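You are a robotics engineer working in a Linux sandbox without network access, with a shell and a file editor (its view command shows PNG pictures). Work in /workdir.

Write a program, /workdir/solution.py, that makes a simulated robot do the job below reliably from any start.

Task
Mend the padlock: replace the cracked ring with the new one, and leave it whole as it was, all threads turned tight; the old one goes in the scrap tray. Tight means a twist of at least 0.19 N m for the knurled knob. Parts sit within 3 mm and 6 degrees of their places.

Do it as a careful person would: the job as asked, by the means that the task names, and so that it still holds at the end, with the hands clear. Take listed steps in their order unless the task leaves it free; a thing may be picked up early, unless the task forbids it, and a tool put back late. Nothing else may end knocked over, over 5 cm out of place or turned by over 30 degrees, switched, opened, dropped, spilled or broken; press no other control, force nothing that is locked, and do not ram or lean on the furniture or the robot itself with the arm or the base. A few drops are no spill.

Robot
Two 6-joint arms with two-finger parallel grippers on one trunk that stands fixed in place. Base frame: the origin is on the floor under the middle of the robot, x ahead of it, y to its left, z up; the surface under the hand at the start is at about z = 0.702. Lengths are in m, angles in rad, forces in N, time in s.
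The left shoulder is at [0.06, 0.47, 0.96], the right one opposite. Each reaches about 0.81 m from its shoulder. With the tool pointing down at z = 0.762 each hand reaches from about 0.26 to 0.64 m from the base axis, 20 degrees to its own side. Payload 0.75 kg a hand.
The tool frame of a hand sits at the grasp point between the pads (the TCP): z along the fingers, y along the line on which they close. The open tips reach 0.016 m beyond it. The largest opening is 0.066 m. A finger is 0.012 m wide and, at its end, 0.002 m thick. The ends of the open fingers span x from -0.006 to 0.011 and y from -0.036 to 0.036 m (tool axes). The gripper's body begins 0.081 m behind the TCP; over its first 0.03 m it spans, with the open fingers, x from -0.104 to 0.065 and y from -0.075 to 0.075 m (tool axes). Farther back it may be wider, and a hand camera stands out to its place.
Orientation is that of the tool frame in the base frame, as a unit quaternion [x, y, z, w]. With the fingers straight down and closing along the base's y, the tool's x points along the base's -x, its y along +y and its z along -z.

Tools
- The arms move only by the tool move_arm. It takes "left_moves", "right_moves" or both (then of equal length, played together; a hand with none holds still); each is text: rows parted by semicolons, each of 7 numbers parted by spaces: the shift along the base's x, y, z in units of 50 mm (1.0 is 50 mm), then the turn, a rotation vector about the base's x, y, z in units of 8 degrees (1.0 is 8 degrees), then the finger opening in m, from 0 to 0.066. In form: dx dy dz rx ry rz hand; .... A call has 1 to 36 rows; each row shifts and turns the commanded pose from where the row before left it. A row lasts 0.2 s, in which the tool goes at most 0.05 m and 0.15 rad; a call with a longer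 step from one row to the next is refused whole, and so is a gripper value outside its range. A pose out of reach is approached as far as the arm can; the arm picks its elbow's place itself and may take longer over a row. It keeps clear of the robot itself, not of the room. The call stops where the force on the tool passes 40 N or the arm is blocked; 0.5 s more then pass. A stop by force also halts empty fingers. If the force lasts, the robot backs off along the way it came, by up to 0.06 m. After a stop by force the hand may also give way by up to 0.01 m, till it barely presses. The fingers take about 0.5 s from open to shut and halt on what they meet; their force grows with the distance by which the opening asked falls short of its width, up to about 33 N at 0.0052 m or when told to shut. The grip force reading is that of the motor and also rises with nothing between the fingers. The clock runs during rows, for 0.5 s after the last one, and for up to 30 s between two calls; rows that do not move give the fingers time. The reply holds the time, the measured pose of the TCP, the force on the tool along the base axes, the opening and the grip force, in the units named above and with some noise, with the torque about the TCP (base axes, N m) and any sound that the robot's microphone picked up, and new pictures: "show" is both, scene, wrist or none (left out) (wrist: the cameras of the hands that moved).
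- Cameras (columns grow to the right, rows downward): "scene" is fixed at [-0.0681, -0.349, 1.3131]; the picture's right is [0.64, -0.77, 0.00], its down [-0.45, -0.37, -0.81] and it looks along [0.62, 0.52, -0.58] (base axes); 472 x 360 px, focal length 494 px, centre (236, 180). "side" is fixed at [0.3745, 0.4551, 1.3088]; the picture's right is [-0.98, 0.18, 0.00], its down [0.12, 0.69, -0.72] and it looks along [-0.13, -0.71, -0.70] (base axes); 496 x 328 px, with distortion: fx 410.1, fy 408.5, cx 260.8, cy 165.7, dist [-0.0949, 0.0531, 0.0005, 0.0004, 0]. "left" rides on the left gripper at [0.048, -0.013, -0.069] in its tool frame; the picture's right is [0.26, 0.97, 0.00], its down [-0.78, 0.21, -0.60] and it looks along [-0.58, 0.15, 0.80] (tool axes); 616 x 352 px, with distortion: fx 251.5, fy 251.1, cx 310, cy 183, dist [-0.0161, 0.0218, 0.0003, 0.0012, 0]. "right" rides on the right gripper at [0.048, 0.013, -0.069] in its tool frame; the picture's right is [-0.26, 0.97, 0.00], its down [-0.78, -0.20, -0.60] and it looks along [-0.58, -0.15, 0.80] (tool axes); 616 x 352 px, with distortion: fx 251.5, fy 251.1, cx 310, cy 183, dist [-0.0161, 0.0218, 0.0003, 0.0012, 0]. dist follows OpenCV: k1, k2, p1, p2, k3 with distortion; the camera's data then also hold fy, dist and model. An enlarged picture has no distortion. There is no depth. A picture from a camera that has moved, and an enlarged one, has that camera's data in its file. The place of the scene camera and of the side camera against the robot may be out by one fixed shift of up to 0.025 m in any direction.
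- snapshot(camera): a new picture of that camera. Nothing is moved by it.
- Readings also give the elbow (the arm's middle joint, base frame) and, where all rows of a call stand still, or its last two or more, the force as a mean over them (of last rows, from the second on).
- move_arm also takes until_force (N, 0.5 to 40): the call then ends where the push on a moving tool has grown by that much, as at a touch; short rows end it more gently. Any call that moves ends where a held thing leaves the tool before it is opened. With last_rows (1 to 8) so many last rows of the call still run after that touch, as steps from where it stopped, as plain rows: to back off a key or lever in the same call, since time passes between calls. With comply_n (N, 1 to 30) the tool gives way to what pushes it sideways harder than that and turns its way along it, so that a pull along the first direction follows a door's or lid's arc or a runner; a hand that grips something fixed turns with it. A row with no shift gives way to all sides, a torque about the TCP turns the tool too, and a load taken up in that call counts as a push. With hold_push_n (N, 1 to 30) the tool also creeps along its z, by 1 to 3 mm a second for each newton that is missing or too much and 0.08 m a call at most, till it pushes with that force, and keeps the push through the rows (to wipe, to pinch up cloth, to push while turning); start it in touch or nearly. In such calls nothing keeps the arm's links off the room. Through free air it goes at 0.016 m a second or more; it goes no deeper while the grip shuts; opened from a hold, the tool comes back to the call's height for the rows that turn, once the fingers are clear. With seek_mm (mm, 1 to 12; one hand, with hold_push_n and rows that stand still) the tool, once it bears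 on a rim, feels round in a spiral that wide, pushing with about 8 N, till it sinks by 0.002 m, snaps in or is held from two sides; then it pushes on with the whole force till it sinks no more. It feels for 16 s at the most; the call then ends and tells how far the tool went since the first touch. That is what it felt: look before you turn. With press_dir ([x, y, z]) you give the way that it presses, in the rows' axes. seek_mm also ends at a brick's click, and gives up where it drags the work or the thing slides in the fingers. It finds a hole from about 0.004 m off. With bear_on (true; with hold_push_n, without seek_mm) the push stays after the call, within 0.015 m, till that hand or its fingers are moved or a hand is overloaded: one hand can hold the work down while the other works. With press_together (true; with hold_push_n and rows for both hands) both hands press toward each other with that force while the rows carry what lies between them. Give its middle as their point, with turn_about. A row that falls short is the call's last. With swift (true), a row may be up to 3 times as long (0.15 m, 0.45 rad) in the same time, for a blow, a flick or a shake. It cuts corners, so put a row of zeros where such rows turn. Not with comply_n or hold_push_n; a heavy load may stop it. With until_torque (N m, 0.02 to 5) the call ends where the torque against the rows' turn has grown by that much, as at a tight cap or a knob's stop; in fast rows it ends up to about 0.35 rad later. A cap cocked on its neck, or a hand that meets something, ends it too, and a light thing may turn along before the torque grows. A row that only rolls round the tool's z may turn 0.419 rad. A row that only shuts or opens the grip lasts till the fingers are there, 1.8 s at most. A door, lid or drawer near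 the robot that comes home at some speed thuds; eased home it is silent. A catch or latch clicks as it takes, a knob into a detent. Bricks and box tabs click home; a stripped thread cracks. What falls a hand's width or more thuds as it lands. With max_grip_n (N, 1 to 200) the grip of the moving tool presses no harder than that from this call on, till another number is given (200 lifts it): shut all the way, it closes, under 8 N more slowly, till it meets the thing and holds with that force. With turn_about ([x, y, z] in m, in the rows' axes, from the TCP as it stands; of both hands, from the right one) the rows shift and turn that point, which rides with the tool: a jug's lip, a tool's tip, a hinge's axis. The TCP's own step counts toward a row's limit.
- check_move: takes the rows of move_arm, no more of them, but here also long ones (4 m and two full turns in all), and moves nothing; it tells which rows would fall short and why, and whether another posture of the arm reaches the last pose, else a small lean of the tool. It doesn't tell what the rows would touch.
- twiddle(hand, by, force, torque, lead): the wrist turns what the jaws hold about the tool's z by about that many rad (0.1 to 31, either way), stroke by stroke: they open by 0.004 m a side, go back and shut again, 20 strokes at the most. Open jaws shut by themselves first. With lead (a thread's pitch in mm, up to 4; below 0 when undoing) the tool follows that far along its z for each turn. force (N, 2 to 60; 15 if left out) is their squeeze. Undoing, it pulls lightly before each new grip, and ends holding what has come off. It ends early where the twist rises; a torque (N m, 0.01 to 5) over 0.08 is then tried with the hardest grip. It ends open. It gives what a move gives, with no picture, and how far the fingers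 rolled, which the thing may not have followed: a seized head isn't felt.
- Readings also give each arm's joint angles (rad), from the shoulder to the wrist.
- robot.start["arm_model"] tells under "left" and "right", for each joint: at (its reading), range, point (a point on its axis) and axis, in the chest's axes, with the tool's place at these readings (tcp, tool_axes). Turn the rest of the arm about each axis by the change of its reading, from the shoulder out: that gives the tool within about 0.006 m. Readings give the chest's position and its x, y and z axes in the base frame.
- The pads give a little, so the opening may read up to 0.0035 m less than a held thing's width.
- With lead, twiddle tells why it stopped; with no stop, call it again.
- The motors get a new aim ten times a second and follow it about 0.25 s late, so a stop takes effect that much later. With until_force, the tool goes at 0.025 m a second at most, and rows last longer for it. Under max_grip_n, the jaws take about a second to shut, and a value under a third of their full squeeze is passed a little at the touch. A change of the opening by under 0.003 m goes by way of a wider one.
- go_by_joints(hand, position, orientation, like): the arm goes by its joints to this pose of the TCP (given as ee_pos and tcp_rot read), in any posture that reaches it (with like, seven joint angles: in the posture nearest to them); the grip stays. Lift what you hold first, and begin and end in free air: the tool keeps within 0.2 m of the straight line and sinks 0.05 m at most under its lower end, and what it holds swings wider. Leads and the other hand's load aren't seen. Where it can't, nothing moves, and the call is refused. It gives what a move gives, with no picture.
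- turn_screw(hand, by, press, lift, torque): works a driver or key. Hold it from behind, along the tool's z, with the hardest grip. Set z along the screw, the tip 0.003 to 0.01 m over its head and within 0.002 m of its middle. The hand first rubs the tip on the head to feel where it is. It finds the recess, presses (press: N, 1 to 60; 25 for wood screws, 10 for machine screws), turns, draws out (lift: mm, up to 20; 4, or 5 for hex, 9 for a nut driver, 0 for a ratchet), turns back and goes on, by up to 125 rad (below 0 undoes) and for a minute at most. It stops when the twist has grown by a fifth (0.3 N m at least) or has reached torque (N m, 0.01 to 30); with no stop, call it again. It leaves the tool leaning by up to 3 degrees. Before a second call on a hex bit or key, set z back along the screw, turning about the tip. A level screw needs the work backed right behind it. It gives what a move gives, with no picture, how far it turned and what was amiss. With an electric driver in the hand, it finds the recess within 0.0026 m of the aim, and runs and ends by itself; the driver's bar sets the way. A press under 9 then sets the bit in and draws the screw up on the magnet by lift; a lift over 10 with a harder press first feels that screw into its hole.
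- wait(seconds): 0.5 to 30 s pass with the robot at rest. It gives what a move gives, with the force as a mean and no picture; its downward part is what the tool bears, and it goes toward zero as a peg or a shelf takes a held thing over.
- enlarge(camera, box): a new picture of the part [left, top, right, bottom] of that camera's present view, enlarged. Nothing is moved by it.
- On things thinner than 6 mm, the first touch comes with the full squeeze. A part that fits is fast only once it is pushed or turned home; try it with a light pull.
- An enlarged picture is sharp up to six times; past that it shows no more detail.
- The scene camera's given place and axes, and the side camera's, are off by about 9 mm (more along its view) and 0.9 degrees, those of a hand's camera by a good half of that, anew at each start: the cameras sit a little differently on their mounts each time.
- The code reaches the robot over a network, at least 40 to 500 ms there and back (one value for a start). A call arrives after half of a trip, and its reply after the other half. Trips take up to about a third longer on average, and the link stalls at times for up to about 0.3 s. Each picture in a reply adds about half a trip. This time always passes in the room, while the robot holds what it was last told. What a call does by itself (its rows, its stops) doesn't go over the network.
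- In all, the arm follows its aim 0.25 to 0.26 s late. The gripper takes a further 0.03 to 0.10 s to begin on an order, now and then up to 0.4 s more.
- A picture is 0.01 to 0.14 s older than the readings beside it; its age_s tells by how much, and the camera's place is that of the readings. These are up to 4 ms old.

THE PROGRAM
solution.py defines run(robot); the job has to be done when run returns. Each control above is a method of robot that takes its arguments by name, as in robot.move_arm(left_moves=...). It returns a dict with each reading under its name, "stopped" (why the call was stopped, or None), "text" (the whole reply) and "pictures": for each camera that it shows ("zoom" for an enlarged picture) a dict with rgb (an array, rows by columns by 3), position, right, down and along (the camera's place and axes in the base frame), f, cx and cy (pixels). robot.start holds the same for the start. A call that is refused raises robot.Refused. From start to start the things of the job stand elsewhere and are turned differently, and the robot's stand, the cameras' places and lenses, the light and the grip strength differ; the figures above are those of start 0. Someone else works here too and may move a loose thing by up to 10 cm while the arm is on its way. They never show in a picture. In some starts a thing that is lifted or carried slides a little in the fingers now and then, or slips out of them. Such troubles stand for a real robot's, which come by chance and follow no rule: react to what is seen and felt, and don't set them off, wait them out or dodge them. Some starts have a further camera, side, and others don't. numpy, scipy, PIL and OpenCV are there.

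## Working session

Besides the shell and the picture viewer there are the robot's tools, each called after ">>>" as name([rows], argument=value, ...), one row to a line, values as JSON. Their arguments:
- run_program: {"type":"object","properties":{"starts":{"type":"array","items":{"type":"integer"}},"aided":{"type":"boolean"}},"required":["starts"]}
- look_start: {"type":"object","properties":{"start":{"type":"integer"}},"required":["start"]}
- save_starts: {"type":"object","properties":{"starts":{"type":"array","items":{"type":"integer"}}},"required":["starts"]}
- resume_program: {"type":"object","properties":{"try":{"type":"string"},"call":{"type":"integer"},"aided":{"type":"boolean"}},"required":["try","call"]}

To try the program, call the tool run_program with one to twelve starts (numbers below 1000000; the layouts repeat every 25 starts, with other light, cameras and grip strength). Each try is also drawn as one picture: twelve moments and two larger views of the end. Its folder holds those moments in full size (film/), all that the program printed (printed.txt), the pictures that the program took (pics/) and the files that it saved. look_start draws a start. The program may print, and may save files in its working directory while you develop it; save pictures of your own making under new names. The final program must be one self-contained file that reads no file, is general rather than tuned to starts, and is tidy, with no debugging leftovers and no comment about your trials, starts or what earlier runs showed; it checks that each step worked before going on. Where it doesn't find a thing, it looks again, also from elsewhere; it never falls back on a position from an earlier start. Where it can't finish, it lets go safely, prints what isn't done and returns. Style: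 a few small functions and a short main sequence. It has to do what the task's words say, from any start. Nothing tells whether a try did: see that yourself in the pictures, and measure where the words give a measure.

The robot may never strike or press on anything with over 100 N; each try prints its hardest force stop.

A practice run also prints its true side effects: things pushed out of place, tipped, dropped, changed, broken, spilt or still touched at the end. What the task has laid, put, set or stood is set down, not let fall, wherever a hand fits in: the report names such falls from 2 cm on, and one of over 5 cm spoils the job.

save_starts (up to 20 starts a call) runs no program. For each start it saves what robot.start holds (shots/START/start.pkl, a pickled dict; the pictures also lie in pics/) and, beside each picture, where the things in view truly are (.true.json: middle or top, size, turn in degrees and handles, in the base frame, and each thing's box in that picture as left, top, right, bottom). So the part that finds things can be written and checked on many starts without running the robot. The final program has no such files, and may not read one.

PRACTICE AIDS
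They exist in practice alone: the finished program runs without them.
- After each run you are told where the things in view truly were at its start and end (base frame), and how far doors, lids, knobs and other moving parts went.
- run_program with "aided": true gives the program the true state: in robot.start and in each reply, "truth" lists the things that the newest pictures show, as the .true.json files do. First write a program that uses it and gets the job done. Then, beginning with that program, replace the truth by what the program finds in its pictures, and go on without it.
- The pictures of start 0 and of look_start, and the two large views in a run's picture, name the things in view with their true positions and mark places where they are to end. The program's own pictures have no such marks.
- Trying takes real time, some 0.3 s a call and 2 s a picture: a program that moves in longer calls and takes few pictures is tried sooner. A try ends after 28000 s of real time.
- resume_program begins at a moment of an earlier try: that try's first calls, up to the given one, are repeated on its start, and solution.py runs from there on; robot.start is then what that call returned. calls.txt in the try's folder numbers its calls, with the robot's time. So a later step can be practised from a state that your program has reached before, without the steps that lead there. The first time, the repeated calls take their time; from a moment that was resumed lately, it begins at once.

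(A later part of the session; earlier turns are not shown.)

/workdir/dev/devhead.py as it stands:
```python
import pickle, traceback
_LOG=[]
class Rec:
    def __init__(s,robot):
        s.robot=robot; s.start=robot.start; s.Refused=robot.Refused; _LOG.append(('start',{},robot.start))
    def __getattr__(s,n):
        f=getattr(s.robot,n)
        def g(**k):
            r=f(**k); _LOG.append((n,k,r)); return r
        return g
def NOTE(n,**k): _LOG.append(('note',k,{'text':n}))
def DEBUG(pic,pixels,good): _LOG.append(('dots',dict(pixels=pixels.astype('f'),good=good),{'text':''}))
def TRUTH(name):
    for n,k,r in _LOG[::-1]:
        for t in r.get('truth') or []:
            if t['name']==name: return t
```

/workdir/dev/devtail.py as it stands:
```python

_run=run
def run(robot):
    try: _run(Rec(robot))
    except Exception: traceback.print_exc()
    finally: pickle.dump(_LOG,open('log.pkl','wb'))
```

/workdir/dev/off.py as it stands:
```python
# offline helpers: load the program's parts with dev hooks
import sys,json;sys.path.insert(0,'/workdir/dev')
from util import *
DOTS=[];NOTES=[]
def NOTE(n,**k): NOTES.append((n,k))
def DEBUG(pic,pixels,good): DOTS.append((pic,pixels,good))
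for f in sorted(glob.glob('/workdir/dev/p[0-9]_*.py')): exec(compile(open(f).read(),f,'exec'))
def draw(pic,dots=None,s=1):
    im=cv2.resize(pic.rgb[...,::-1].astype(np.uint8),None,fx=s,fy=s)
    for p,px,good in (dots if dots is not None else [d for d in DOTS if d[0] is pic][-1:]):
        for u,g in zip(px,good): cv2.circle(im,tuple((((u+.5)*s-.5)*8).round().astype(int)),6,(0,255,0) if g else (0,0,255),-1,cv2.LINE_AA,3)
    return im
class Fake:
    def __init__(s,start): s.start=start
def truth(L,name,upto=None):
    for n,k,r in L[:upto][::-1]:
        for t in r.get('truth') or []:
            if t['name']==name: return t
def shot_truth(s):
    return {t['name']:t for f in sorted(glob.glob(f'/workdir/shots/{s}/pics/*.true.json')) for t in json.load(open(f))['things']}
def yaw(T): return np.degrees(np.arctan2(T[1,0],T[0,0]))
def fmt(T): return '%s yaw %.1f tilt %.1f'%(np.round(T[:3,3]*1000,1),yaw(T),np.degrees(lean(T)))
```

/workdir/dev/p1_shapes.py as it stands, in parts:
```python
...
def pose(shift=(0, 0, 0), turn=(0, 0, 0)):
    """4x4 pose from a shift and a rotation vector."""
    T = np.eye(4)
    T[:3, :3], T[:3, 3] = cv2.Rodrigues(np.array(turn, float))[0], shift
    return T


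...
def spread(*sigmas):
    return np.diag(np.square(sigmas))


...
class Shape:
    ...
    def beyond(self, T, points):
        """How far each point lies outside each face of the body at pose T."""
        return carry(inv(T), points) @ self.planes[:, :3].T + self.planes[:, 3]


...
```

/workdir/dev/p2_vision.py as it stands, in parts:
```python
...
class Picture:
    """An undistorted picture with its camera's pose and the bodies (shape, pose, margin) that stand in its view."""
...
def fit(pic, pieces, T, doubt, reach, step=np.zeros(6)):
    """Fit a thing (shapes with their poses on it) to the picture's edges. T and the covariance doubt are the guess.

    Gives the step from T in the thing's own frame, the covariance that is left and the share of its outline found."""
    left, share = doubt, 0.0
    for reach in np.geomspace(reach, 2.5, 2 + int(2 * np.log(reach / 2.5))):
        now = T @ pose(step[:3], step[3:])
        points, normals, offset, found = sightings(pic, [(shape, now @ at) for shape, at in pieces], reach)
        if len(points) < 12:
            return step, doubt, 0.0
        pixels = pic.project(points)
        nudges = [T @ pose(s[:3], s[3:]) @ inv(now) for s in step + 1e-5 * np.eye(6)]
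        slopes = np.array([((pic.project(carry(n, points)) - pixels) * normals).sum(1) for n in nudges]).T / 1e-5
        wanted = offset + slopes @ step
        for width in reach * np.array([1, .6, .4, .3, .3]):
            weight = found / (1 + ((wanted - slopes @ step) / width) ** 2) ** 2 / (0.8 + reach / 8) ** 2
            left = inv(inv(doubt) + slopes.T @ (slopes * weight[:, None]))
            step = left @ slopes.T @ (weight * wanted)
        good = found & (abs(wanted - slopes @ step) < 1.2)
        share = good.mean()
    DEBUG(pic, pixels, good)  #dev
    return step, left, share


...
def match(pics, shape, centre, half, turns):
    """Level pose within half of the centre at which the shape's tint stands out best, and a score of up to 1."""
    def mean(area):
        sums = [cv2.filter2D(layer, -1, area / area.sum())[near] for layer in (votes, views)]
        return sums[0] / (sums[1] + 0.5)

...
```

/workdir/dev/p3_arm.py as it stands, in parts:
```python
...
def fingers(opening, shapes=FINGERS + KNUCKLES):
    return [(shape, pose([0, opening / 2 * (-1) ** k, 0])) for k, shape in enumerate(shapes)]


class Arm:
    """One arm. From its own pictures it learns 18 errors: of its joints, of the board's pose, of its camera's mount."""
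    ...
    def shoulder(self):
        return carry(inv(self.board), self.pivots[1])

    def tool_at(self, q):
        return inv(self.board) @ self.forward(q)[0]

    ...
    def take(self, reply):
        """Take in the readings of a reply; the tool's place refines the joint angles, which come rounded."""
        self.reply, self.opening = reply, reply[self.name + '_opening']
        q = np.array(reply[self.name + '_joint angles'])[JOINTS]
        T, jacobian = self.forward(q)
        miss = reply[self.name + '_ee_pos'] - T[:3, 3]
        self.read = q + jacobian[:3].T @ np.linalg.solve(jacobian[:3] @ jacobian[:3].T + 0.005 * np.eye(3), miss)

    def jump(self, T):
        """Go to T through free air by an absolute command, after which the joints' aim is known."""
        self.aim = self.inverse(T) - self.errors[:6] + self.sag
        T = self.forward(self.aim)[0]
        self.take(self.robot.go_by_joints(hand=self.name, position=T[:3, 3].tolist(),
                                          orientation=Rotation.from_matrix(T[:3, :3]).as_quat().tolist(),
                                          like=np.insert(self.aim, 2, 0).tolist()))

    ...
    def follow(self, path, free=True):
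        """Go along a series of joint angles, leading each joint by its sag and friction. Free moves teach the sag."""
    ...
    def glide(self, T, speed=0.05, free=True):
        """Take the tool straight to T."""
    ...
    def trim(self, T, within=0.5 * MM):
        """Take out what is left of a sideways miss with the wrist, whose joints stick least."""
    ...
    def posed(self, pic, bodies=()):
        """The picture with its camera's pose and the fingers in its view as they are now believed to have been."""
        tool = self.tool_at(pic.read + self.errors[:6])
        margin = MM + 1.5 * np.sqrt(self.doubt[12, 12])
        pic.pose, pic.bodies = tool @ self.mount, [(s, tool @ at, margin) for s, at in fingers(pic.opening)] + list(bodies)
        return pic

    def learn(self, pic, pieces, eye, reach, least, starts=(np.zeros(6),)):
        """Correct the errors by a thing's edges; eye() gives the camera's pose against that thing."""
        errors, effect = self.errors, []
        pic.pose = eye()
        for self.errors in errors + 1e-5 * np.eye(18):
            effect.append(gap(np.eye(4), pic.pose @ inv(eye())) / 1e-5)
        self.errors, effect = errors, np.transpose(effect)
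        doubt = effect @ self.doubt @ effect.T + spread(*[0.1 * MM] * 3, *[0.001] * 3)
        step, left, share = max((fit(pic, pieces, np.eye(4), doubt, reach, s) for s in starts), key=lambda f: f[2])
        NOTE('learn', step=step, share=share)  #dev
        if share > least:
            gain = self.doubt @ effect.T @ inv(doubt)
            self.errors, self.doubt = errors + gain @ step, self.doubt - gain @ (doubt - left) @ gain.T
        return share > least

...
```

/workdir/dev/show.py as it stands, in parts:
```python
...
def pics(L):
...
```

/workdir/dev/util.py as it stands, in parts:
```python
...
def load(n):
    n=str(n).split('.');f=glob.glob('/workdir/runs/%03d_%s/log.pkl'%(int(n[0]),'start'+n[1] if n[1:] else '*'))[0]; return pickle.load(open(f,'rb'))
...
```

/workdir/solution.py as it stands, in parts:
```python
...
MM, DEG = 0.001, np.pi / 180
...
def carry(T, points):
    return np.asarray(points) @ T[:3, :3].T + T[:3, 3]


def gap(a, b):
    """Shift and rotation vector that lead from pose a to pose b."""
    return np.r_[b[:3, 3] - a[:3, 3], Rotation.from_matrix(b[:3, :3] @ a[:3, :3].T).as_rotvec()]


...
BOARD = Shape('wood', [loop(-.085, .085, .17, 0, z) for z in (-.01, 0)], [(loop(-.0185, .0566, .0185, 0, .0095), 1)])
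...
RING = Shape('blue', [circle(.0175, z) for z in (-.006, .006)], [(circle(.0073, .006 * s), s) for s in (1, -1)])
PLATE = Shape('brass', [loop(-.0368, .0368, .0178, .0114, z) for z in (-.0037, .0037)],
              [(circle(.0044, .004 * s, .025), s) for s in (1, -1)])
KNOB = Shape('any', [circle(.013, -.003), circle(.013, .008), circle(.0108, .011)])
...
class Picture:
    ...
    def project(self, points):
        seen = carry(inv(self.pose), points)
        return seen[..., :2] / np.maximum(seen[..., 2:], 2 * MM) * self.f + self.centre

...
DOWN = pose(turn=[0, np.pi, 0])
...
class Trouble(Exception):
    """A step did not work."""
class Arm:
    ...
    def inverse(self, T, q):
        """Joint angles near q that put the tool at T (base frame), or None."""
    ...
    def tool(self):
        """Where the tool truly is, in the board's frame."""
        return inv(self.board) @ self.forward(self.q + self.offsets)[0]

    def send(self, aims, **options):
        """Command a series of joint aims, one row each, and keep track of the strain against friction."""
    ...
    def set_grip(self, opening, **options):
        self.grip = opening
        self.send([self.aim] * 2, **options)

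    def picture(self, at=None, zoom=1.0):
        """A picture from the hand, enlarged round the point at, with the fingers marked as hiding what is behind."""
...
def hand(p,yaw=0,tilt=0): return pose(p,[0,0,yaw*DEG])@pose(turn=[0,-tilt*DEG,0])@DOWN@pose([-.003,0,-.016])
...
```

```bash
cd /workdir && python3 - <<'E'
s=open('dev/p3_arm.py').read()
a=s.index("    def learn(")
s=s[:a]+'''    def learn(self, pic, pieces, eye, reach, scatter=0.0):
        """Correct the errors by a thing's edges, tried from scattered guesses; eye() is the camera's pose against it."""
        errors, effect = self.errors, []
        pic.pose = eye()
        for self.errors in errors + 1e-5 * np.eye(18):
            effect.append(gap(np.eye(4), pic.pose @ inv(eye())) / 1e-5)
        self.errors, effect = errors, np.transpose(effect)
        doubt = effect @ self.doubt @ effect.T + spread(*[0.1 * MM] * 3, *[0.001] * 3)
        shifts = {0, -scatter, scatter}
        fits = [fit(pic, pieces, np.eye(4), doubt, reach, np.r_[x, y, 0, 0, 0, 0]) for x in shifts for y in shifts]
        step, left, share = max(fits, key=lambda found: found[2])
        NOTE('learn', step=step, share=share)  #dev
        if share > 0.7:
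            gain = self.doubt @ effect.T @ inv(doubt)
            self.errors, self.doubt = errors + gain @ step, self.doubt - gain @ (doubt - left) @ gain.T
        return share > 0.7

    def sight_board(self, pic, bodies, reach=8, scatter=0.0):
        travel = min(abs(pic.read - self.looked).max(), 1)
        self.doubt = self.doubt + spread(.002, .003, .003, .004, .004, .004, *[0] * 12) * (0.1 + travel)
        self.looked = pic.read
        return self.learn(self.posed(pic, bodies), [(BOARD if reach > 10 else BOARD_TOP, np.eye(4))],
                          lambda: self.tool_at(pic.read + self.errors[:6]) @ self.mount, reach, scatter)

    def sight_fingers(self, pic, reach=4, scatter=0.0):
        pic.bodies = []
        return self.learn(pic, fingers(pic.opening, FINGERS), lambda: self.mount, reach, scatter)


'''
open('dev/p3_arm.py','w').write(s)
s=open('dev/p2_vision.py').read().replace("share = good.mean()","share = good.sum() / (len(good) + 5)");open('dev/p2_vision.py','w').write(s)
E
cat > b6.py <<'E'
exec(open('/workdir/dev/off.py').read())
import time
rng=np.random.default_rng(0)
lock=[(s,np.eye(4),2*MM) for s in FRAME]+[(RING,pose([0,0,.054]),2*MM),(PLATE,pose([.019,0,.065]),2*MM),(KNOB,pose([0,0,.08]),2*MM)];OUT={}
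for st in (0,1,4,6,8,11,14,18,19,20,21,23):
    L=load('6.%d'%st);h='left' if sum('left_moves' in k for n,k,r in L)>2 else 'right';a=Arm(Fake(L[0][2]),h);pics=[]
    for n,k,r in L[1:]:
        if n=='move_arm':a.take(r)
        if n=='enlarge':p=Picture(r['pictures']['zoom']);p.read,p.opening=a.read,a.opening;pics.append(p)
    b=np.array(truth(L,'mending board')['centre']);a.sight_fingers(pics[0],16,.006);e0,d0=a.errors,a.doubt;out=[round(NOTES[-1][1]['share'],2)]
    for i in range(5):
        a.errors,a.doubt=e0,d0;NOTES.clear();t=time.time()
        a.rough_board=pose([*(b[:2]+rng.uniform(-.035,.035,2)),.712+rng.uniform(-.01,.01)],[0,0,rng.uniform(-.12,.12)])
        a.sight_board(pics[0],[],25,.025);a.doubt=d0
        for p in pics[:4]: a.sight_board(p,lock,16)
        a.doubt=d0
        for p in pics[:4]: a.sight_board(p,lock)
        out.append('%.2f/%.2f %s'%(NOTES[0][1]['share'],min(k['share'] for n,k in NOTES[-4:]),np.round(a.posed(pics[1]).pose[:3,3]*1000).astype(int)))
    print(st,*out,round(time.time()-t,1));OUT[st]=(a.errors,a.rough_board,a.doubt)
pickle.dump(OUT,open('dev/cal6.pkl','wb'))
E
python3 b6.py
```

```text
0 0.91 0.96/0.94 [-103   12  236] 0.96/0.94 [-103   12  236] 0.96/0.94 [-103   12  236] 0.96/0.94 [-103   12  236] 0.96/0.94 [-103   12  236] 0.3
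1 0.96 0.79/0.79 [-104   -1  229] 0.80/0.79 [-104   -1  229] 0.80/0.78 [-104   -1  229] 0.81/0.79 [-104   -1  229] 0.80/0.79 [-104   -1  229] 0.3
4 0.96 0.76/0.83 [-110    6  234] 0.76/0.83 [-110    6  234] 0.75/0.83 [-110    6  234] 0.76/0.83 [-110    6  234] 0.76/0.83 [-110    6  234] 0.4
6 0.95 0.85/0.75 [-121  -10  244] 0.94/0.76 [-121  -10  244] 0.84/0.76 [-121  -10  244] 0.87/0.75 [-121  -10  244] 0.87/0.75 [-121  -10  244] 0.4
8 0.95 0.91/0.89 [-118   42  247] 0.91/0.89 [-118   42  247] 0.91/0.89 [-118   42  247] 0.91/0.89 [-118   42  247] 0.81/0.89 [-118   42  247] 0.5
11 0.85 0.95/0.87 [-106  -61  232] 0.94/0.87 [-106  -61  232] 0.94/0.87 [-106  -61  232] 0.94/0.87 [-106  -61  232] 0.94/0.87 [-106  -61  232] 0.3
14 0.95 0.90/0.88 [-93 -21 223] 0.90/0.88 [-93 -21 223] 0.90/0.89 [-94 -21 223] 0.90/0.87 [-94 -21 223] 0.90/0.87 [-93 -21 223] 0.4
18 0.91 0.93/0.82 [-114   30  228] 0.93/0.82 [-114   30  228] 0.92/0.81 [-114   30  228] 0.93/0.82 [-114   30  228] 0.93/0.82 [-114   30  228] 0.4
19 0.95 0.90/0.93 [-103  -15  237] 0.90/0.93 [-103  -15  237] 0.90/0.94 [-103  -15  237] 0.90/0.93 [-103  -15  237] 0.90/0.94 [-103  -15  237] 0.3
20 0.9 0.93/0.89 [-101   -6  223] 0.94/0.89 [-101   -6  223] 0.93/0.89 [-101   -6  223] 0.94/0.89 [-101   -6  223] 0.93/0.89 [-101   -6  223] 0.5
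21 0.88 0.89/0.87 [-100   11  234] 0.89/0.87 [-100   11  234] 0.90/0.87 [-101   11  234] 0.89/0.87 [-101   11  234] 0.89/0.87 [-100   11  234] 0.4
23 0.95 0.82/0.88 [-83  24 235] 0.78/0.64 [-89  23 235] 0.82/0.87 [-83  24 235] 0.79/0.65 [-90  23 234] 0.78/0.85 [-83  24 236] 0.4
```

```bash
cd /workdir && cat > dev/p4_bench.py <<'E'
# ---------------------------------------------------------------- the bench: what lies where

HOVER = pose([0, 0, -0.025])
ABOUT = np.arange(-180, 180, 15) * DEG


class Thing:
    """A loose thing. Its seat is its pose on the padlock; held is its pose in the tool frame while it is gripped."""

    def __init__(self, name, shape, seat=None, at=None):
        self.name, self.shape, self.seat, self.pose, self.held = name, shape, seat, at, None


def hand_points(opening):
    """Points all over the fingers, the camera and the gripper's body, in the tool frame."""
    points = [carry(at, np.linspace(*np.split(shape.points, 2), 9 if shape in FINGERS else 2).reshape(-1, 3))
              for shape, at in fingers(opening)]
    body = [[x, y, -.081] for x in np.linspace(-.104, .065, 7) for y in np.linspace(-.075, .075, 7)]
    return np.vstack(points + [body, [[.072, y, -.055] for y in (-.035, 0, .035)]])


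class Bench:
    """What is known of the things on the table, kept up to date by looking from the working arm."""

    def __init__(self, robot):
        self.robot, self.arms, self.frame = robot, [Arm(robot, name) for name in ('left', 'right')], np.eye(4)
        self.arm = None
        self.knob, self.plate, self.old, self.new = [
            Thing(name, shape, pose(seat), pose(seat)) for name, shape, seat in (
                ('knob', KNOB, [0, 0, .080]), ('end plate', PLATE, [.019, 0, .065]),
                ('cracked ring', RING, [0, 0, .054]), ('new ring', RING, [0, 0, .054]))]
        self.tray, self.new.pose = Thing('scrap tray', TRAY), None
        self.things = [self.knob, self.plate, self.old, self.new, self.tray]

    def bodies(self, *without):
        """Shape, pose and margin of everything on the table but the given things."""
        for thing in self.things:
            if thing.held is not None:
                thing.pose = self.arm.tool @ thing.held
        loose = [(t.shape, t.pose, MM * (4 if t is self.tray else 1))
                 for t in self.things if t.pose is not None and t not in without]
        return loose + [(shape, self.frame, 0.5 * MM) for shape in FRAME if FRAME not in without]

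    def clearance(self, points, *without):
        """Least distance of the points from the table and all on it but the given things."""
        bodies = self.bodies(*without) + [(BOARD, np.eye(4), 0), (POCKET, np.eye(4), 0)]
        gaps = [shape.beyond(T, points).max(axis=-1).min() - margin for shape, T, margin in bodies]
        return min(points[:, 2].min() + BOARD.size[2], *gaps)

    def travel(self, T):
        """Go to T by the joints, rising as far as the things on the way need."""
        arm, held = self.arm, [t for t in self.things if t.held is not None]
        goal = arm.inverse(T)
        if goal is None:
            raise Trouble('a pose is out of reach')
        points = np.vstack([hand_points(max(arm.opening, arm.grip))] + [carry(t.held, t.shape.points) for t in held])
        way, up, lifts = np.linspace(arm.q, goal, 25), np.array([0, -.012, 0, 0, .012, 0]), np.zeros(25)
        for k, q in enumerate(way):
            while lifts[k] < 40 and self.clearance(carry(arm.tool_at(q + lifts[k] * up), points), *held) < 8 * MM:
                lifts[k] += 1
        lifts = np.max([np.r_[lifts[1:], 0], lifts, np.r_[0, lifts[:-1]]], axis=0)
        lifts = np.minimum(np.maximum.accumulate(lifts), np.maximum.accumulate(lifts[::-1])[::-1])
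        way = np.vstack([arm.q, way + lifts[:, None] * up, goal])
        steps = np.array([gap(arm.tool_at(a), arm.tool_at(b)) for a, b in zip(way, way[1:])])
        rows = np.r_[0, np.cumsum(np.maximum(norm(steps[:, :3], axis=1) / .022, norm(steps[:, 3:], axis=1) / .11) + 1e-6)]
        at = np.r_[np.arange(rows[-1] - .75, 0, -1)[::-1], max(rows[-1] - .25, 0), rows[-1]]
        arm.follow(np.transpose([np.interp(at, rows, joint) for joint in way.T]))

    def look(self):
        """A whole picture from the hand, with the arm's errors corrected by it."""
        pic = self.arm.picture()
        self.arm.sight_board(pic, self.bodies())
        return pic

    def measure(self, thing, pic, doubt, reach=10):
        """Fit a thing's pose to the picture; gives the share of its outline that was found."""
        self.arm.posed(pic, self.bodies(thing))
        step, _, share = fit(pic, [(thing.shape, np.eye(4))], thing.pose, doubt, reach)
        thing.pose = thing.pose @ pose(step[:3], step[3:])
        NOTE('measure', thing=thing.name, step=step, share=share, T=thing.pose)  #dev
        if thing.held is not None:
            thing.held = inv(self.arm.tool) @ thing.pose
        return share

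    def park(self, arm):
        arm.jump(inv(arm.board) @ hand([.33, .42 * np.sign(arm.pivots[0][1]), 1.03]))

    def survey(self):
        pics = [Picture(data) for name, data in self.robot.start['pictures'].items() if name in ('scene', 'side')]
        for arm in self.arms:
            arm.lens.read, arm.lens.opening = arm.read, arm.opening
            pics.append(arm.posed(arm.lens))
        _, board = match(pics, BOARD, [.45, 0, .712], .35, np.arange(-90, 90, 6) * DEG)
        arm, other = sorted(self.arms, key=lambda arm: norm(arm.pivots[1] - board[:3, 3]))
        self.arm, arm.rough_board = arm, board
        self.park(other)
        side = np.sign(arm.shoulder[1])
        arm.jump(hand([-.1, .01 * side, .2], -15 * DEG * side))
        pics = [arm.picture()]
        arm.sight_fingers(pics[0], 16, 6 * MM)
        doubt = arm.doubt
        arm.sight_board(pics[0], [], 25, 25 * MM)
        for yaw in (70 * DEG * side, -100 * DEG * side):
            self.travel(hand([-.03, .02 * side - .04 * np.sin(yaw) * (yaw * side < 0), .15], yaw))
            pics.append(arm.picture())
        self.tray.pose = match([arm.posed(pic, self.bodies()) for pic in pics], TRAY, [0, 0, .01], .25, ABOUT / 2)[1]
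        for reach in (16, 8):
            arm.doubt = doubt
            seen = [arm.sight_board(pic, self.bodies(), reach) for pic in pics]
        return pics


E
cat > dev/exp5.py <<'E'
def scene(b,p=(0,0,.07),cam='scene',z=7):
    pic=Picture(b.robot.start['pictures'][cam]);u=pic.project(carry(b.arm.board,p));W,H=pic.size
    b.robot.enlarge(camera=cam,box=[int(u[0]-W/2/z),int(u[1]-H/2/z),int(u[0]+W/2/z),int(u[1]+H/2/z)])
def roll(a,turn,**o):
    n=int(abs(turn)/.41)+1
    a.send(a.aim+np.outer(np.arange(1,n+1)/n*turn,[0,0,0,0,0,1]),**o)
def over(a,p):
    x=a.tool[:3,0]
    return pose(p,[0,0,np.arctan2(-x[1],-x[0])])@DOWN
def run(robot):
    b=Bench(robot);b.survey();a=b.arm;k=b.knob
    s=a.shoulder;out=np.arctan2(-s[1],-s[0])
    a.grip=.036
    b.travel(pose([0,0,.0875+.03],[0,0,out-2.6])@DOWN)
    b.measure(k,b.look(),spread(.002,.002,.0005,.005,.005,.01));a.picture(k.pose[:3,3],2.5)
    a.trim(over(a,k.pose[:3,3]+[0,0,.0375]))
    p=k.pose[:3,3]+[0,0,.0075]
    a.glide(over(a,p));a.trim(over(a,p))
    for i in range(14):
        b.look()
        a.set_grip(0)
        roll(a,5.2);p=p+[0,0,.001]
        NOTE('rolled',miss=gap(a.tool,over(a,p)),lag=a.aim-a.read-a.sag)
        if i>=4:
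            z=a.tool[2,3];a.glide(over(a,p+[0,0,.005]),free=False);b.look();a.picture(p-[0,0,.01],2.5);scene(b)
            NOTE('pulled',dz=a.tool[2,3]-z)
            if TRUTH('knurled knob')['centre'][2]-TRUTH('padlock frame')['centre'][2]>.041+.001*i+.0035: break
            a.glide(over(a,p),free=False)
        a.set_grip(.036);roll(a,-5.2);NOTE('back',miss=gap(a.tool,over(a,p)),lag=a.aim-a.read-a.sag)
        if abs(a.tool[2,3]-p[2])>.0015:a.glide(over(a,p))
        a.trim(over(a,p))
    a.glide(over(a,p+[0,0,.03]));b.look();scene(b)
    k.held=inv(a.tool)@pose(a.tool[:3,3]-[0,0,.0075])
    b.travel(pose([0,0,.13])@DOWN);b.look();a.picture([0.01,0,.07],2.5);scene(b,cam='side')
E
cat > mk.sh <<'E'
#!/bin/bash
cd /workdir; cat dev/devhead.py dev/p[0-9]_*.py $@ dev/devtail.py > solution.py; python3 -m py_compile solution.py; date
E
chmod +x mk.sh; ./mk.sh dev/exp5.py
```

```text
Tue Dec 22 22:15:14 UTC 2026
```

>>> run_program(starts=[7,3], aided=true)

```text
start 7: the program ran to its end; ended at 140 s after 100 calls; force stops 0; side effects: pl knob is still touched; picture: runs/007_start7/film.png
truly, at the start (base frame, m): letter ring middle [0.425, 0.15, 0.73], turned -90.0 degrees; letter ring middle [0.425, 0.15, 0.742], turned -90.0 degrees; letter ring middle [0.425, 0.15, 0.754], turned -90.0 degrees; new ring middle [0.302, 0.099, 0.708], turned 142.0 degrees; end plate middle [0.444, 0.15, 0.777], turned -90.0 degrees; knurled knob middle [0.425, 0.15, 0.792], turned -90.0 degrees; cracked ring middle [0.425, 0.15, 0.766], turned -90.0 degrees; scrap top [0.425, 0.035, 0.716], turned -90.0 degrees; scrap tray middle [0.425, 0.035, 0.723], turned -90.0 degrees; padlock frame middle [0.444, 0.15, 0.751], turned -90.0 degrees; mending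 board middle [0.425, 0.15, 0.711], turned -90.0 degrees
truly, at the end (base frame, m): letter ring middle [0.425, 0.149, 0.73], turned -89.0 degrees; letter ring middle [0.425, 0.149, 0.742], turned -89.0 degrees; letter ring middle [0.425, 0.149, 0.754], turned -89.0 degrees; new ring middle [0.302, 0.099, 0.708], turned 142.0 degrees; end plate middle [0.445, 0.15, 0.777], turned -89.0 degrees; knurled knob middle [0.423, 0.151, 0.834], turned 12.0 degrees; cracked ring middle [0.425, 0.149, 0.766], turned -89.0 degrees; scrap top [0.425, 0.035, 0.716], turned -90.0 degrees; padlock frame middle [0.444, 0.15, 0.751], turned -89.0 degrees; mending board middle [0.425, 0.15, 0.711], turned -90.0 degrees; scrap tray middle [0.425, 0.035, 0.723], turned -90.0 degrees; striped rag middle [0.82, 0.27, 0.956], its own corners [[0.787, 0.452, 0.942], [0.748, 0.144, 0.942], [0.916, 0.157, 0.942], [0.934, 0.344, 0.942]], 60% lying open; large screwdriver middle [0.791, 0.015, 0.955], turned 96.0 degrees

start 3: the program ran to its end; ended at 143 s after 103 calls; force stops 0; side effects: pl knob is still touched; picture: runs/007_start3/film.png
truly, at the start (base frame, m): letter ring middle [0.425, 0.1, 0.73], turned -90.0 degrees; letter ring middle [0.425, 0.1, 0.742], turned -90.0 degrees; letter ring middle [0.425, 0.1, 0.754], turned -90.0 degrees; new ring middle [0.494, 0.215, 0.718], turned 10.0 degrees; end plate middle [0.444, 0.1, 0.777], turned -90.0 degrees; knurled knob middle [0.425, 0.1, 0.792], turned -90.0 degrees; cracked ring middle [0.425, 0.1, 0.766], turned -90.0 degrees; scrap top [0.425, -0.015, 0.716], turned -90.0 degrees; scrap tray middle [0.425, -0.015, 0.723], turned -90.0 degrees; padlock frame middle [0.444, 0.1, 0.751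], turned -90.0 degrees; mending board middle [0.425, 0.1, 0.711], turned -90.0 degrees; striped rag middle [0.82, 0.22, 0.956], its own corners [[0.787, 0.402, 0.942], [0.748, 0.094, 0.942], [0.916, 0.107, 0.942], [0.934, 0.294, 0.942]], 60% lying open; cable lock middle [0.864, 0.374, 0.951], turned -98.0 degrees; steel tray middle [0.61, 0.575, 0.716], turned -88.0 degrees; short screwdriver middle [0.815, 0.096, 0.951], turned 78.0 degrees
truly, at the end (base frame, m): letter ring middle [0.424, 0.1, 0.73], turned -89.0 degrees; letter ring middle [0.424, 0.1, 0.742], turned -89.0 degrees; letter ring middle [0.424, 0.1, 0.754], turned -89.0 degrees; new ring middle [0.494, 0.215, 0.718], turned 10.0 degrees; end plate middle [0.443, 0.099, 0.777], turned -89.0 degrees; knurled knob middle [0.424, 0.101, 0.831], turned -14.0 degrees; cracked ring middle [0.424, 0.099, 0.766], turned -89.0 degrees; scrap top [0.425, -0.015, 0.716], turned -90.0 degrees; padlock frame middle [0.444, 0.1, 0.751], turned -89.0 degrees; mending board middle [0.425, 0.1, 0.711], turned -90.0 degrees; scrap tray middle [0.425, -0.015, 0.723], turned -90.0 degrees; short screwdriver middle [0.815, 0.096, 0.951], turned 78.0 degrees; studded bracket middle [0.816, 0.01, 0.956], turned -87.0 degrees; striped rag middle [0.82, 0.22, 0.956], its own corners [[0.787, 0.402, 0.942], [0.748, 0.094, 0.942], [0.916, 0.107, 0.942], [0.934, 0.294, 0.942]], 60% lying open; large screwdriver middle [0.791, -0.035, 0.955], turned 96.0 degrees
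```

```bash
cd /workdir && ls && ls runs && wc -l dev/*.py && cat dev/p1_shapes.py
```

```text
__pycache__
a1.py
a2.py
a3.py
a4.py
a5.py
a6.py
a7.py
a8.py
b1.py
b2.py
b3.py
b4.py
b5.py
b6.py
dev
mk.sh
mont.py
pics
runs
shots
solution.py
start0
summ.py
summ2.py
tile.py
v
003_start0
004_start2
005_start7
006_start0
006_start1
006_start11
006_start14
006_start18
006_start19
006_start20
006_start21
006_start23
006_start4
006_start6
006_start8
007_start3
007_start7
   40 dev/ba.py
   16 dev/devhead.py
    6 dev/devtail.py
   34 dev/exp2.py
   33 dev/exp3.py
   18 dev/exp4.py
   34 dev/exp5.py
   36 dev/exp_base.py
   13 dev/jlog.py
   22 dev/log.py
   22 dev/off.py
  381 dev/old_core.py
  120 dev/p1_shapes.py
  141 dev/p2_vision.py
  203 dev/p3_arm.py
  112 dev/p4_bench.py
   24 dev/show.py
   34 dev/util.py
 1289 total
"""Mend the letter padlock: knob off, end plate off, change the top ring, end plate on, knob on and tight.

Unless said otherwise, poses are in the board's frame: the origin on its top under the spindle, x toward the pin."""
import cv2
import numpy as np
from numpy.linalg import inv, norm
from scipy.spatial import ConvexHull
from scipy.spatial.transform import Rotation

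MM, DEG = 0.001, np.pi / 180
OPEN = 0.066


class Trouble(Exception):
    """A step did not work."""


# ---------------------------------------------------------------- poses and shapes

def pose(shift=(0, 0, 0), turn=(0, 0, 0)):
    """4x4 pose from a shift and a rotation vector."""
    T = np.eye(4)
    T[:3, :3], T[:3, 3] = cv2.Rodrigues(np.array(turn, float))[0], shift
    return T


def carry(T, points):
    return np.asarray(points) @ T[:3, :3].T + T[:3, 3]


def gap(a, b):
    """Shift and rotation vector that lead from pose a to pose b."""
    return np.r_[b[:3, 3] - a[:3, 3], Rotation.from_matrix(b[:3, :3] @ a[:3, :3].T).as_rotvec()]


def moved(T, step):
    """Pose T shifted, and turned about its own origin, by a step as gap gives it."""
    out = pose(turn=step[3:]) @ T
    out[:3, 3] = T[:3, 3] + step[:3]
    return out


def raised(T, height):
    return pose([0, 0, height]) @ T


def spun(angle):
    return pose(turn=[0, 0, angle])


def lean(T):
    return np.arccos(np.clip(T[2, 2], -1, 1))


def spread(*sigmas):
    return np.diag(np.square(sigmas))


def ramp(value, low, high):
    return np.clip((value - low) / (high - low), 0, 1)


def loop(x0, x1, half, radius, z):
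    """Outline of a rectangle with rounded corners at height z; sizes in mm."""
    corners = [(x1 - radius, half - radius), (x0 + radius, half - radius),
               (x0 + radius, radius - half), (x1 - radius, radius - half)]
    return np.array([[x + radius * np.cos(a), y + radius * np.sin(a), z] for k, (x, y) in enumerate(corners)
                     for a in np.linspace(k, k + 1, 11) * np.pi / 2]) * MM


def circle(radius, z, x=0):
    return loop(x - radius, x + radius, radius, radius, z)


TINTS = {
    'wood': lambda r, g, b: np.maximum(ramp(r - b, 25, 45) * ramp(g - b - .3 * (r - b), 0, 8) * ramp(g / r, 1.1, 1.03)
                                       * ramp(b / r, .17, .3), ramp(np.minimum(r, g), 185, 205)),
    'brass': lambda r, g, b: ramp(r, 35, 60) * ramp(g / r, .4, .5) * ramp(g / r, 1.05, .95) * ramp(b / r, .36, .24),
    'blue': lambda r, g, b: ramp(b / g, 1.15, 1.4) * ramp(b / r, 1.05, 1.4),
    'green': lambda r, g, b: ramp(g / r, 1.1, 1.4) * ramp(g / b, 1.1, 1.35),
    'red': lambda r, g, b: ramp(r / g, 1.2, 1.45) * ramp(g - b - .3 * (r - b), 4, -4),
    'dark': lambda r, g, b: ramp(r, 110, 60),
    'any': lambda r, g, b: 0 * r + .5,
}


class Shape:
    """A convex body. Rims are further edges, each with +1 on a face that looks up or -1 on one that looks down.

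    Its outline is looked for only above the given z."""

    def __init__(self, tint, layers, rims=(), above=-1.0):
        self.tint, self.points, self.rims, self.above = tint, np.vstack(layers), rims, above
        self.planes = np.unique(ConvexHull(self.points).equations.round(6), axis=0)
        self.size = np.ptp(self.points, axis=0)

    def beyond(self, T, points):
        """How far each point lies outside each face of the body at pose T."""
        return carry(inv(T), points) @ self.planes[:, :3].T + self.planes[:, 3]


BOARD = Shape('wood', [loop(-85, 85, 170, 0, z) for z in (-10, 0)])
BOARD_TOP = Shape('wood', [BOARD.points], [(loop(-18.5, 56.6, 18.5, 0, 9.5), 1)], above=-0.1 * MM)
POCKET = Shape('wood', [loop(-36, 73, 36, 0, z) for z in (0, 9.5)])
TRAY = Shape('red', [loop(-42.5, 42.5, 37.5, 5, z) for z in (-11, 11)])
FRAME = [Shape('any', [circle(17.5, z) for z in (12, 48)]),
         Shape('any', [circle(6, z, 44) for z in (12, 61)]),
         Shape('any', [circle(2.9, z, 44) for z in (61, 69)]),
         Shape('any', [circle(5.8, z) for z in (48, 79)])]
RING = Shape('blue', [circle(17.5, z) for z in (-6, 6)], [(circle(7.3, 6 * s), s) for s in (1, -1)])
PLATE = Shape('brass', [loop(-36.8, 36.8, 17.8, 11.4, z) for z in (-4, 4)],
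              [(circle(4.4, 4 * s, 25), s) for s in (1, -1)])
KNOB = Shape('any', [circle(8.5, -11), circle(13, -3), circle(13, 8), circle(10.8, 11)], [(circle(10.8, 11)[::-1], 1)], -4 * MM)
FINGERS = [Shape('dark', [np.array([[9, -.08, 16], [9, 1.6, 16], [-1.05, -.08, 16], [-1.05, 1.6, 16], [18.75, 4.5, -34],
                                    [18.75, 23.75, -34], [-17.8, 4.5, -34], [-30, 24, -34]]) * [MM, s * MM, MM]],
                 above=-6 * MM) for s in (1, -1)]
KNUCKLES = [Shape('dark', [[[x * MM, s * y * MM, z * MM] for y in (3, 26) for x, z in
                            ((19, -32), (28, -38), (31, -47), (27, -80), (-36, -80), (-36, -40))]]) for s in (1, -1)]
```

```bash
cd /workdir && cat dev/p2_vision.py
```

```text
# ---------------------------------------------------------------- pictures

class Picture:
    """An undistorted picture with its camera's pose and the bodies (shape, pose, margin) that stand in its view."""

    def __init__(self, data):
        rgb, self.f, self.bodies = data['rgb'], data['f'], []
        self.centre, self.size = np.array([data['cx'], data['cy']]) - 0.5, np.array(rgb.shape[1::-1])
        if 'dist' in data:
            lens = np.array([[self.f, 0, self.centre[0]], [0, self.f, self.centre[1]], [0, 0, 1]])
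            rgb = cv2.undistort(rgb, lens, np.array(data['dist']))
        self.rgb = cv2.GaussianBlur(rgb.astype(np.float32), (0, 0), 0.6)
        axes = np.array([data['right'], data['down'], data['along']]).T
        self.pose = pose(data['position'], Rotation.from_matrix(axes).as_rotvec())

    def project(self, points):
        seen = carry(inv(self.pose), points)
        return seen[..., :2] / np.maximum(seen[..., 2:], 2 * MM) * self.f + self.centre

    def colours(self, pixels):
        pixels = np.clip(pixels, 0, self.size - 1).astype(np.float32)
        return cv2.remap(self.rgb, pixels, None, cv2.INTER_LINEAR)

    def sees(self, points, more=()):
        """Whether the points are in the picture with no body before them."""
        seen = (abs(self.project(points) - self.size / 2) < self.size / 2 - 3).all(axis=-1)
        for shape, T, margin in [*self.bodies, *more]:
            eye = shape.beyond(T, self.pose[:3, 3])
            closing = eye - shape.beyond(T, points[seen]) + 1e-12
            crossing = (eye - margin) / closing
            enters = np.where(closing > 0, crossing, 0).max(axis=-1, initial=0)
            seen[seen] = enters > np.where(closing < 0, crossing, 1).min(axis=-1, initial=1)
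        return seen


def tinted(name, colours):
    return TINTS[name](*np.moveaxis(colours + 4, -1, 0))


def trace(pic, T, path, side=1):
    """Points every few pixels round a closed path on a thing at pose T, with their normals in the picture."""
    path = np.vstack([path, path[0]])
    steps = np.diff(pic.project(carry(T, path)), axis=0)
    run = np.r_[0, np.cumsum(np.minimum(norm(steps, axis=1), 900) + 1e-9)]
    at = np.arange(0.5, run[-1], min(4, run[-1] / 24 + 0.1))
    normals = steps[np.searchsorted(run, at) - 1] @ [[0, -side], [side, 0]]
    return np.array([np.interp(at, run, c) for c in path.T]).T, normals / (norm(normals, axis=1)[:, None] + 1e-12)


def outline(pic, T, shape):
    """Points on the silhouette and the facing rims of a shape at pose T, with normals that lead out of it."""
    order = cv2.convexHull(pic.project(carry(T, shape.points)).astype(np.float32), returnPoints=False)[:, 0]
    eye = (inv(T) @ pic.pose)[2, 3]
    pieces = [trace(pic, T, shape.points[order])]
    pieces += [trace(pic, T, rim, up) for rim, up in shape.rims if (eye - rim[0, 2]) * up > 0]
    points, normals = (np.vstack(column) for column in zip(*pieces))
    keep = points[:, 2] > shape.above
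    return carry(T, points[keep]), normals[keep]


def edges(pic, tint, pixels, normals, reach):
    """Offsets along the normals of the best edge within reach (pixels), and whether there is one."""
    along = np.arange(-reach - 2, reach + 2.1, 0.5)
    lines = pixels[:, None] + along[:, None] * normals[:, None]
    across = (normals @ [[0, 1], [-1, 0]])[:, None]
    colour = sum(pic.colours(lines + k * across) for k in (-1, 0, 1)) / 3
    slope, inside = norm(colour[:, 5:-3] - colour[:, 3:-5], axis=2), tinted(tint, colour)
    peak = (slope >= np.roll(slope, 1, 1)) & (slope >= np.roll(slope, -1, 1)) & (slope > 6)
    peak[:, [0, -1]] = False
    near = np.exp(-(along[4:-4] / reach) ** 2)
    score = peak * np.sqrt(slope) * near * (0.1 + inside[:, :-8]) * (1.4 - inside[:, 8:])
    row, best = np.arange(len(score)), np.maximum(score.argmax(axis=1), 1)
    a, b, c = (slope[row, best + k] for k in (-1, 0, 1))
    return along[4 + best] + np.clip(0.25 * (a - c) / (a - 2 * b + c - 1e-6), -.5, .5), score.max(axis=1) > 0


def sightings(pic, pieces, reach):
    """Visible outline points of shapes at their poses, with normals, the offsets of their edges and which have one."""
    rows = [np.zeros((0, 7))]
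    for shape, T in pieces:
        points, normals = outline(pic, T, shape)
        keep = pic.sees(points, [(other, at, 0.3 * MM) for other, at in pieces if other is not shape])
        if keep.any():
            found = edges(pic, shape.tint, pic.project(points[keep]), normals[keep], reach)
            rows.append(np.column_stack([points[keep], normals[keep], *found]))
    rows = np.vstack(rows)
    return rows[:, :3], rows[:, 3:5], rows[:, 5], rows[:, 6] > 0


def fit(pic, pieces, T, doubt, reach, step=np.zeros(6)):
    """Fit a thing (shapes with their poses on it) to the picture's edges. T and the covariance doubt are the guess.

    Gives the step from T in the thing's own frame, the covariance that is left and the share of its outline found."""
    left, share = doubt, 0.0
    for reach in np.geomspace(reach, 2.5, 2 + int(2 * np.log(reach / 2.5))):
        now = T @ pose(step[:3], step[3:])
        points, normals, offset, found = sightings(pic, [(shape, now @ at) for shape, at in pieces], reach)
        if len(points) < 12:
            return step, doubt, 0.0
        pixels = pic.project(points)
        nudges = [T @ pose(s[:3], s[3:]) @ inv(now) for s in step + 1e-5 * np.eye(6)]
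        slopes = np.array([((pic.project(carry(n, points)) - pixels) * normals).sum(1) for n in nudges]).T / 1e-5
        wanted = offset + slopes @ step
        for width in reach * np.array([1, .6, .4, .3, .3]):
            weight = found / (1 + ((wanted - slopes @ step) / width) ** 2) ** 2 / (0.8 + reach / 8) ** 2
            left = inv(inv(doubt) + slopes.T @ (slopes * weight[:, None]))
            step = left @ slopes.T @ (weight * wanted)
        good = found & (abs(wanted - slopes @ step) < 1.2)
        share = good.sum() / (len(good) + 5)
    DEBUG(pic, pixels, good)  #dev
    return step, left, share


def square(half, cell):
    """Points of a level grid round the origin."""
    count = int(half / cell)
    return np.mgrid[-count:count + 1, -count:count + 1, :1][..., 0].transpose(1, 2, 0) * cell


def match(pics, shape, centre, half, turns):
    """Level pose within half of the centre at which the shape's tint stands out best, and a score of up to 1."""
    def mean(area):
        sums = [cv2.filter2D(layer, -1, area / area.sum())[near] for layer in (votes, views)]
        return sums[0] / (sums[1] + 0.5)

    cell, rim, radius = shape.size[0] / 60 + MM, shape.size[1] / 6, norm(shape.size[:2]) / 2
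    grid, around = square(half + radius + rim, cell) + centre, square(radius + rim, cell)
    near, top = abs(grid - centre).max(axis=-1) < half, grid + [0, 0, shape.points[:, 2].max()]
    votes, views = 0.0, 0.0
    for pic in pics:
        colours, seen = pic.colours(pic.project(top)), pic.sees(top)
        load = tinted('red', colours) + 3 * tinted('brass', colours) if shape is BOARD else 0
        votes, views = votes + (2 * tinted(shape.tint, colours) + load - 1) * seen, views + seen
    best = []
    for turn in turns:
        out = shape.beyond(raised(spun(turn), MM), around).max(axis=-1)
        score = (mean(out < 0) - mean((out >= 0) & (out < rim))) / 2
        best.append((score.max(), pose(grid[near][score.argmax()], [0, 0, turn])))
    return max(best, key=lambda found: found[0])
```

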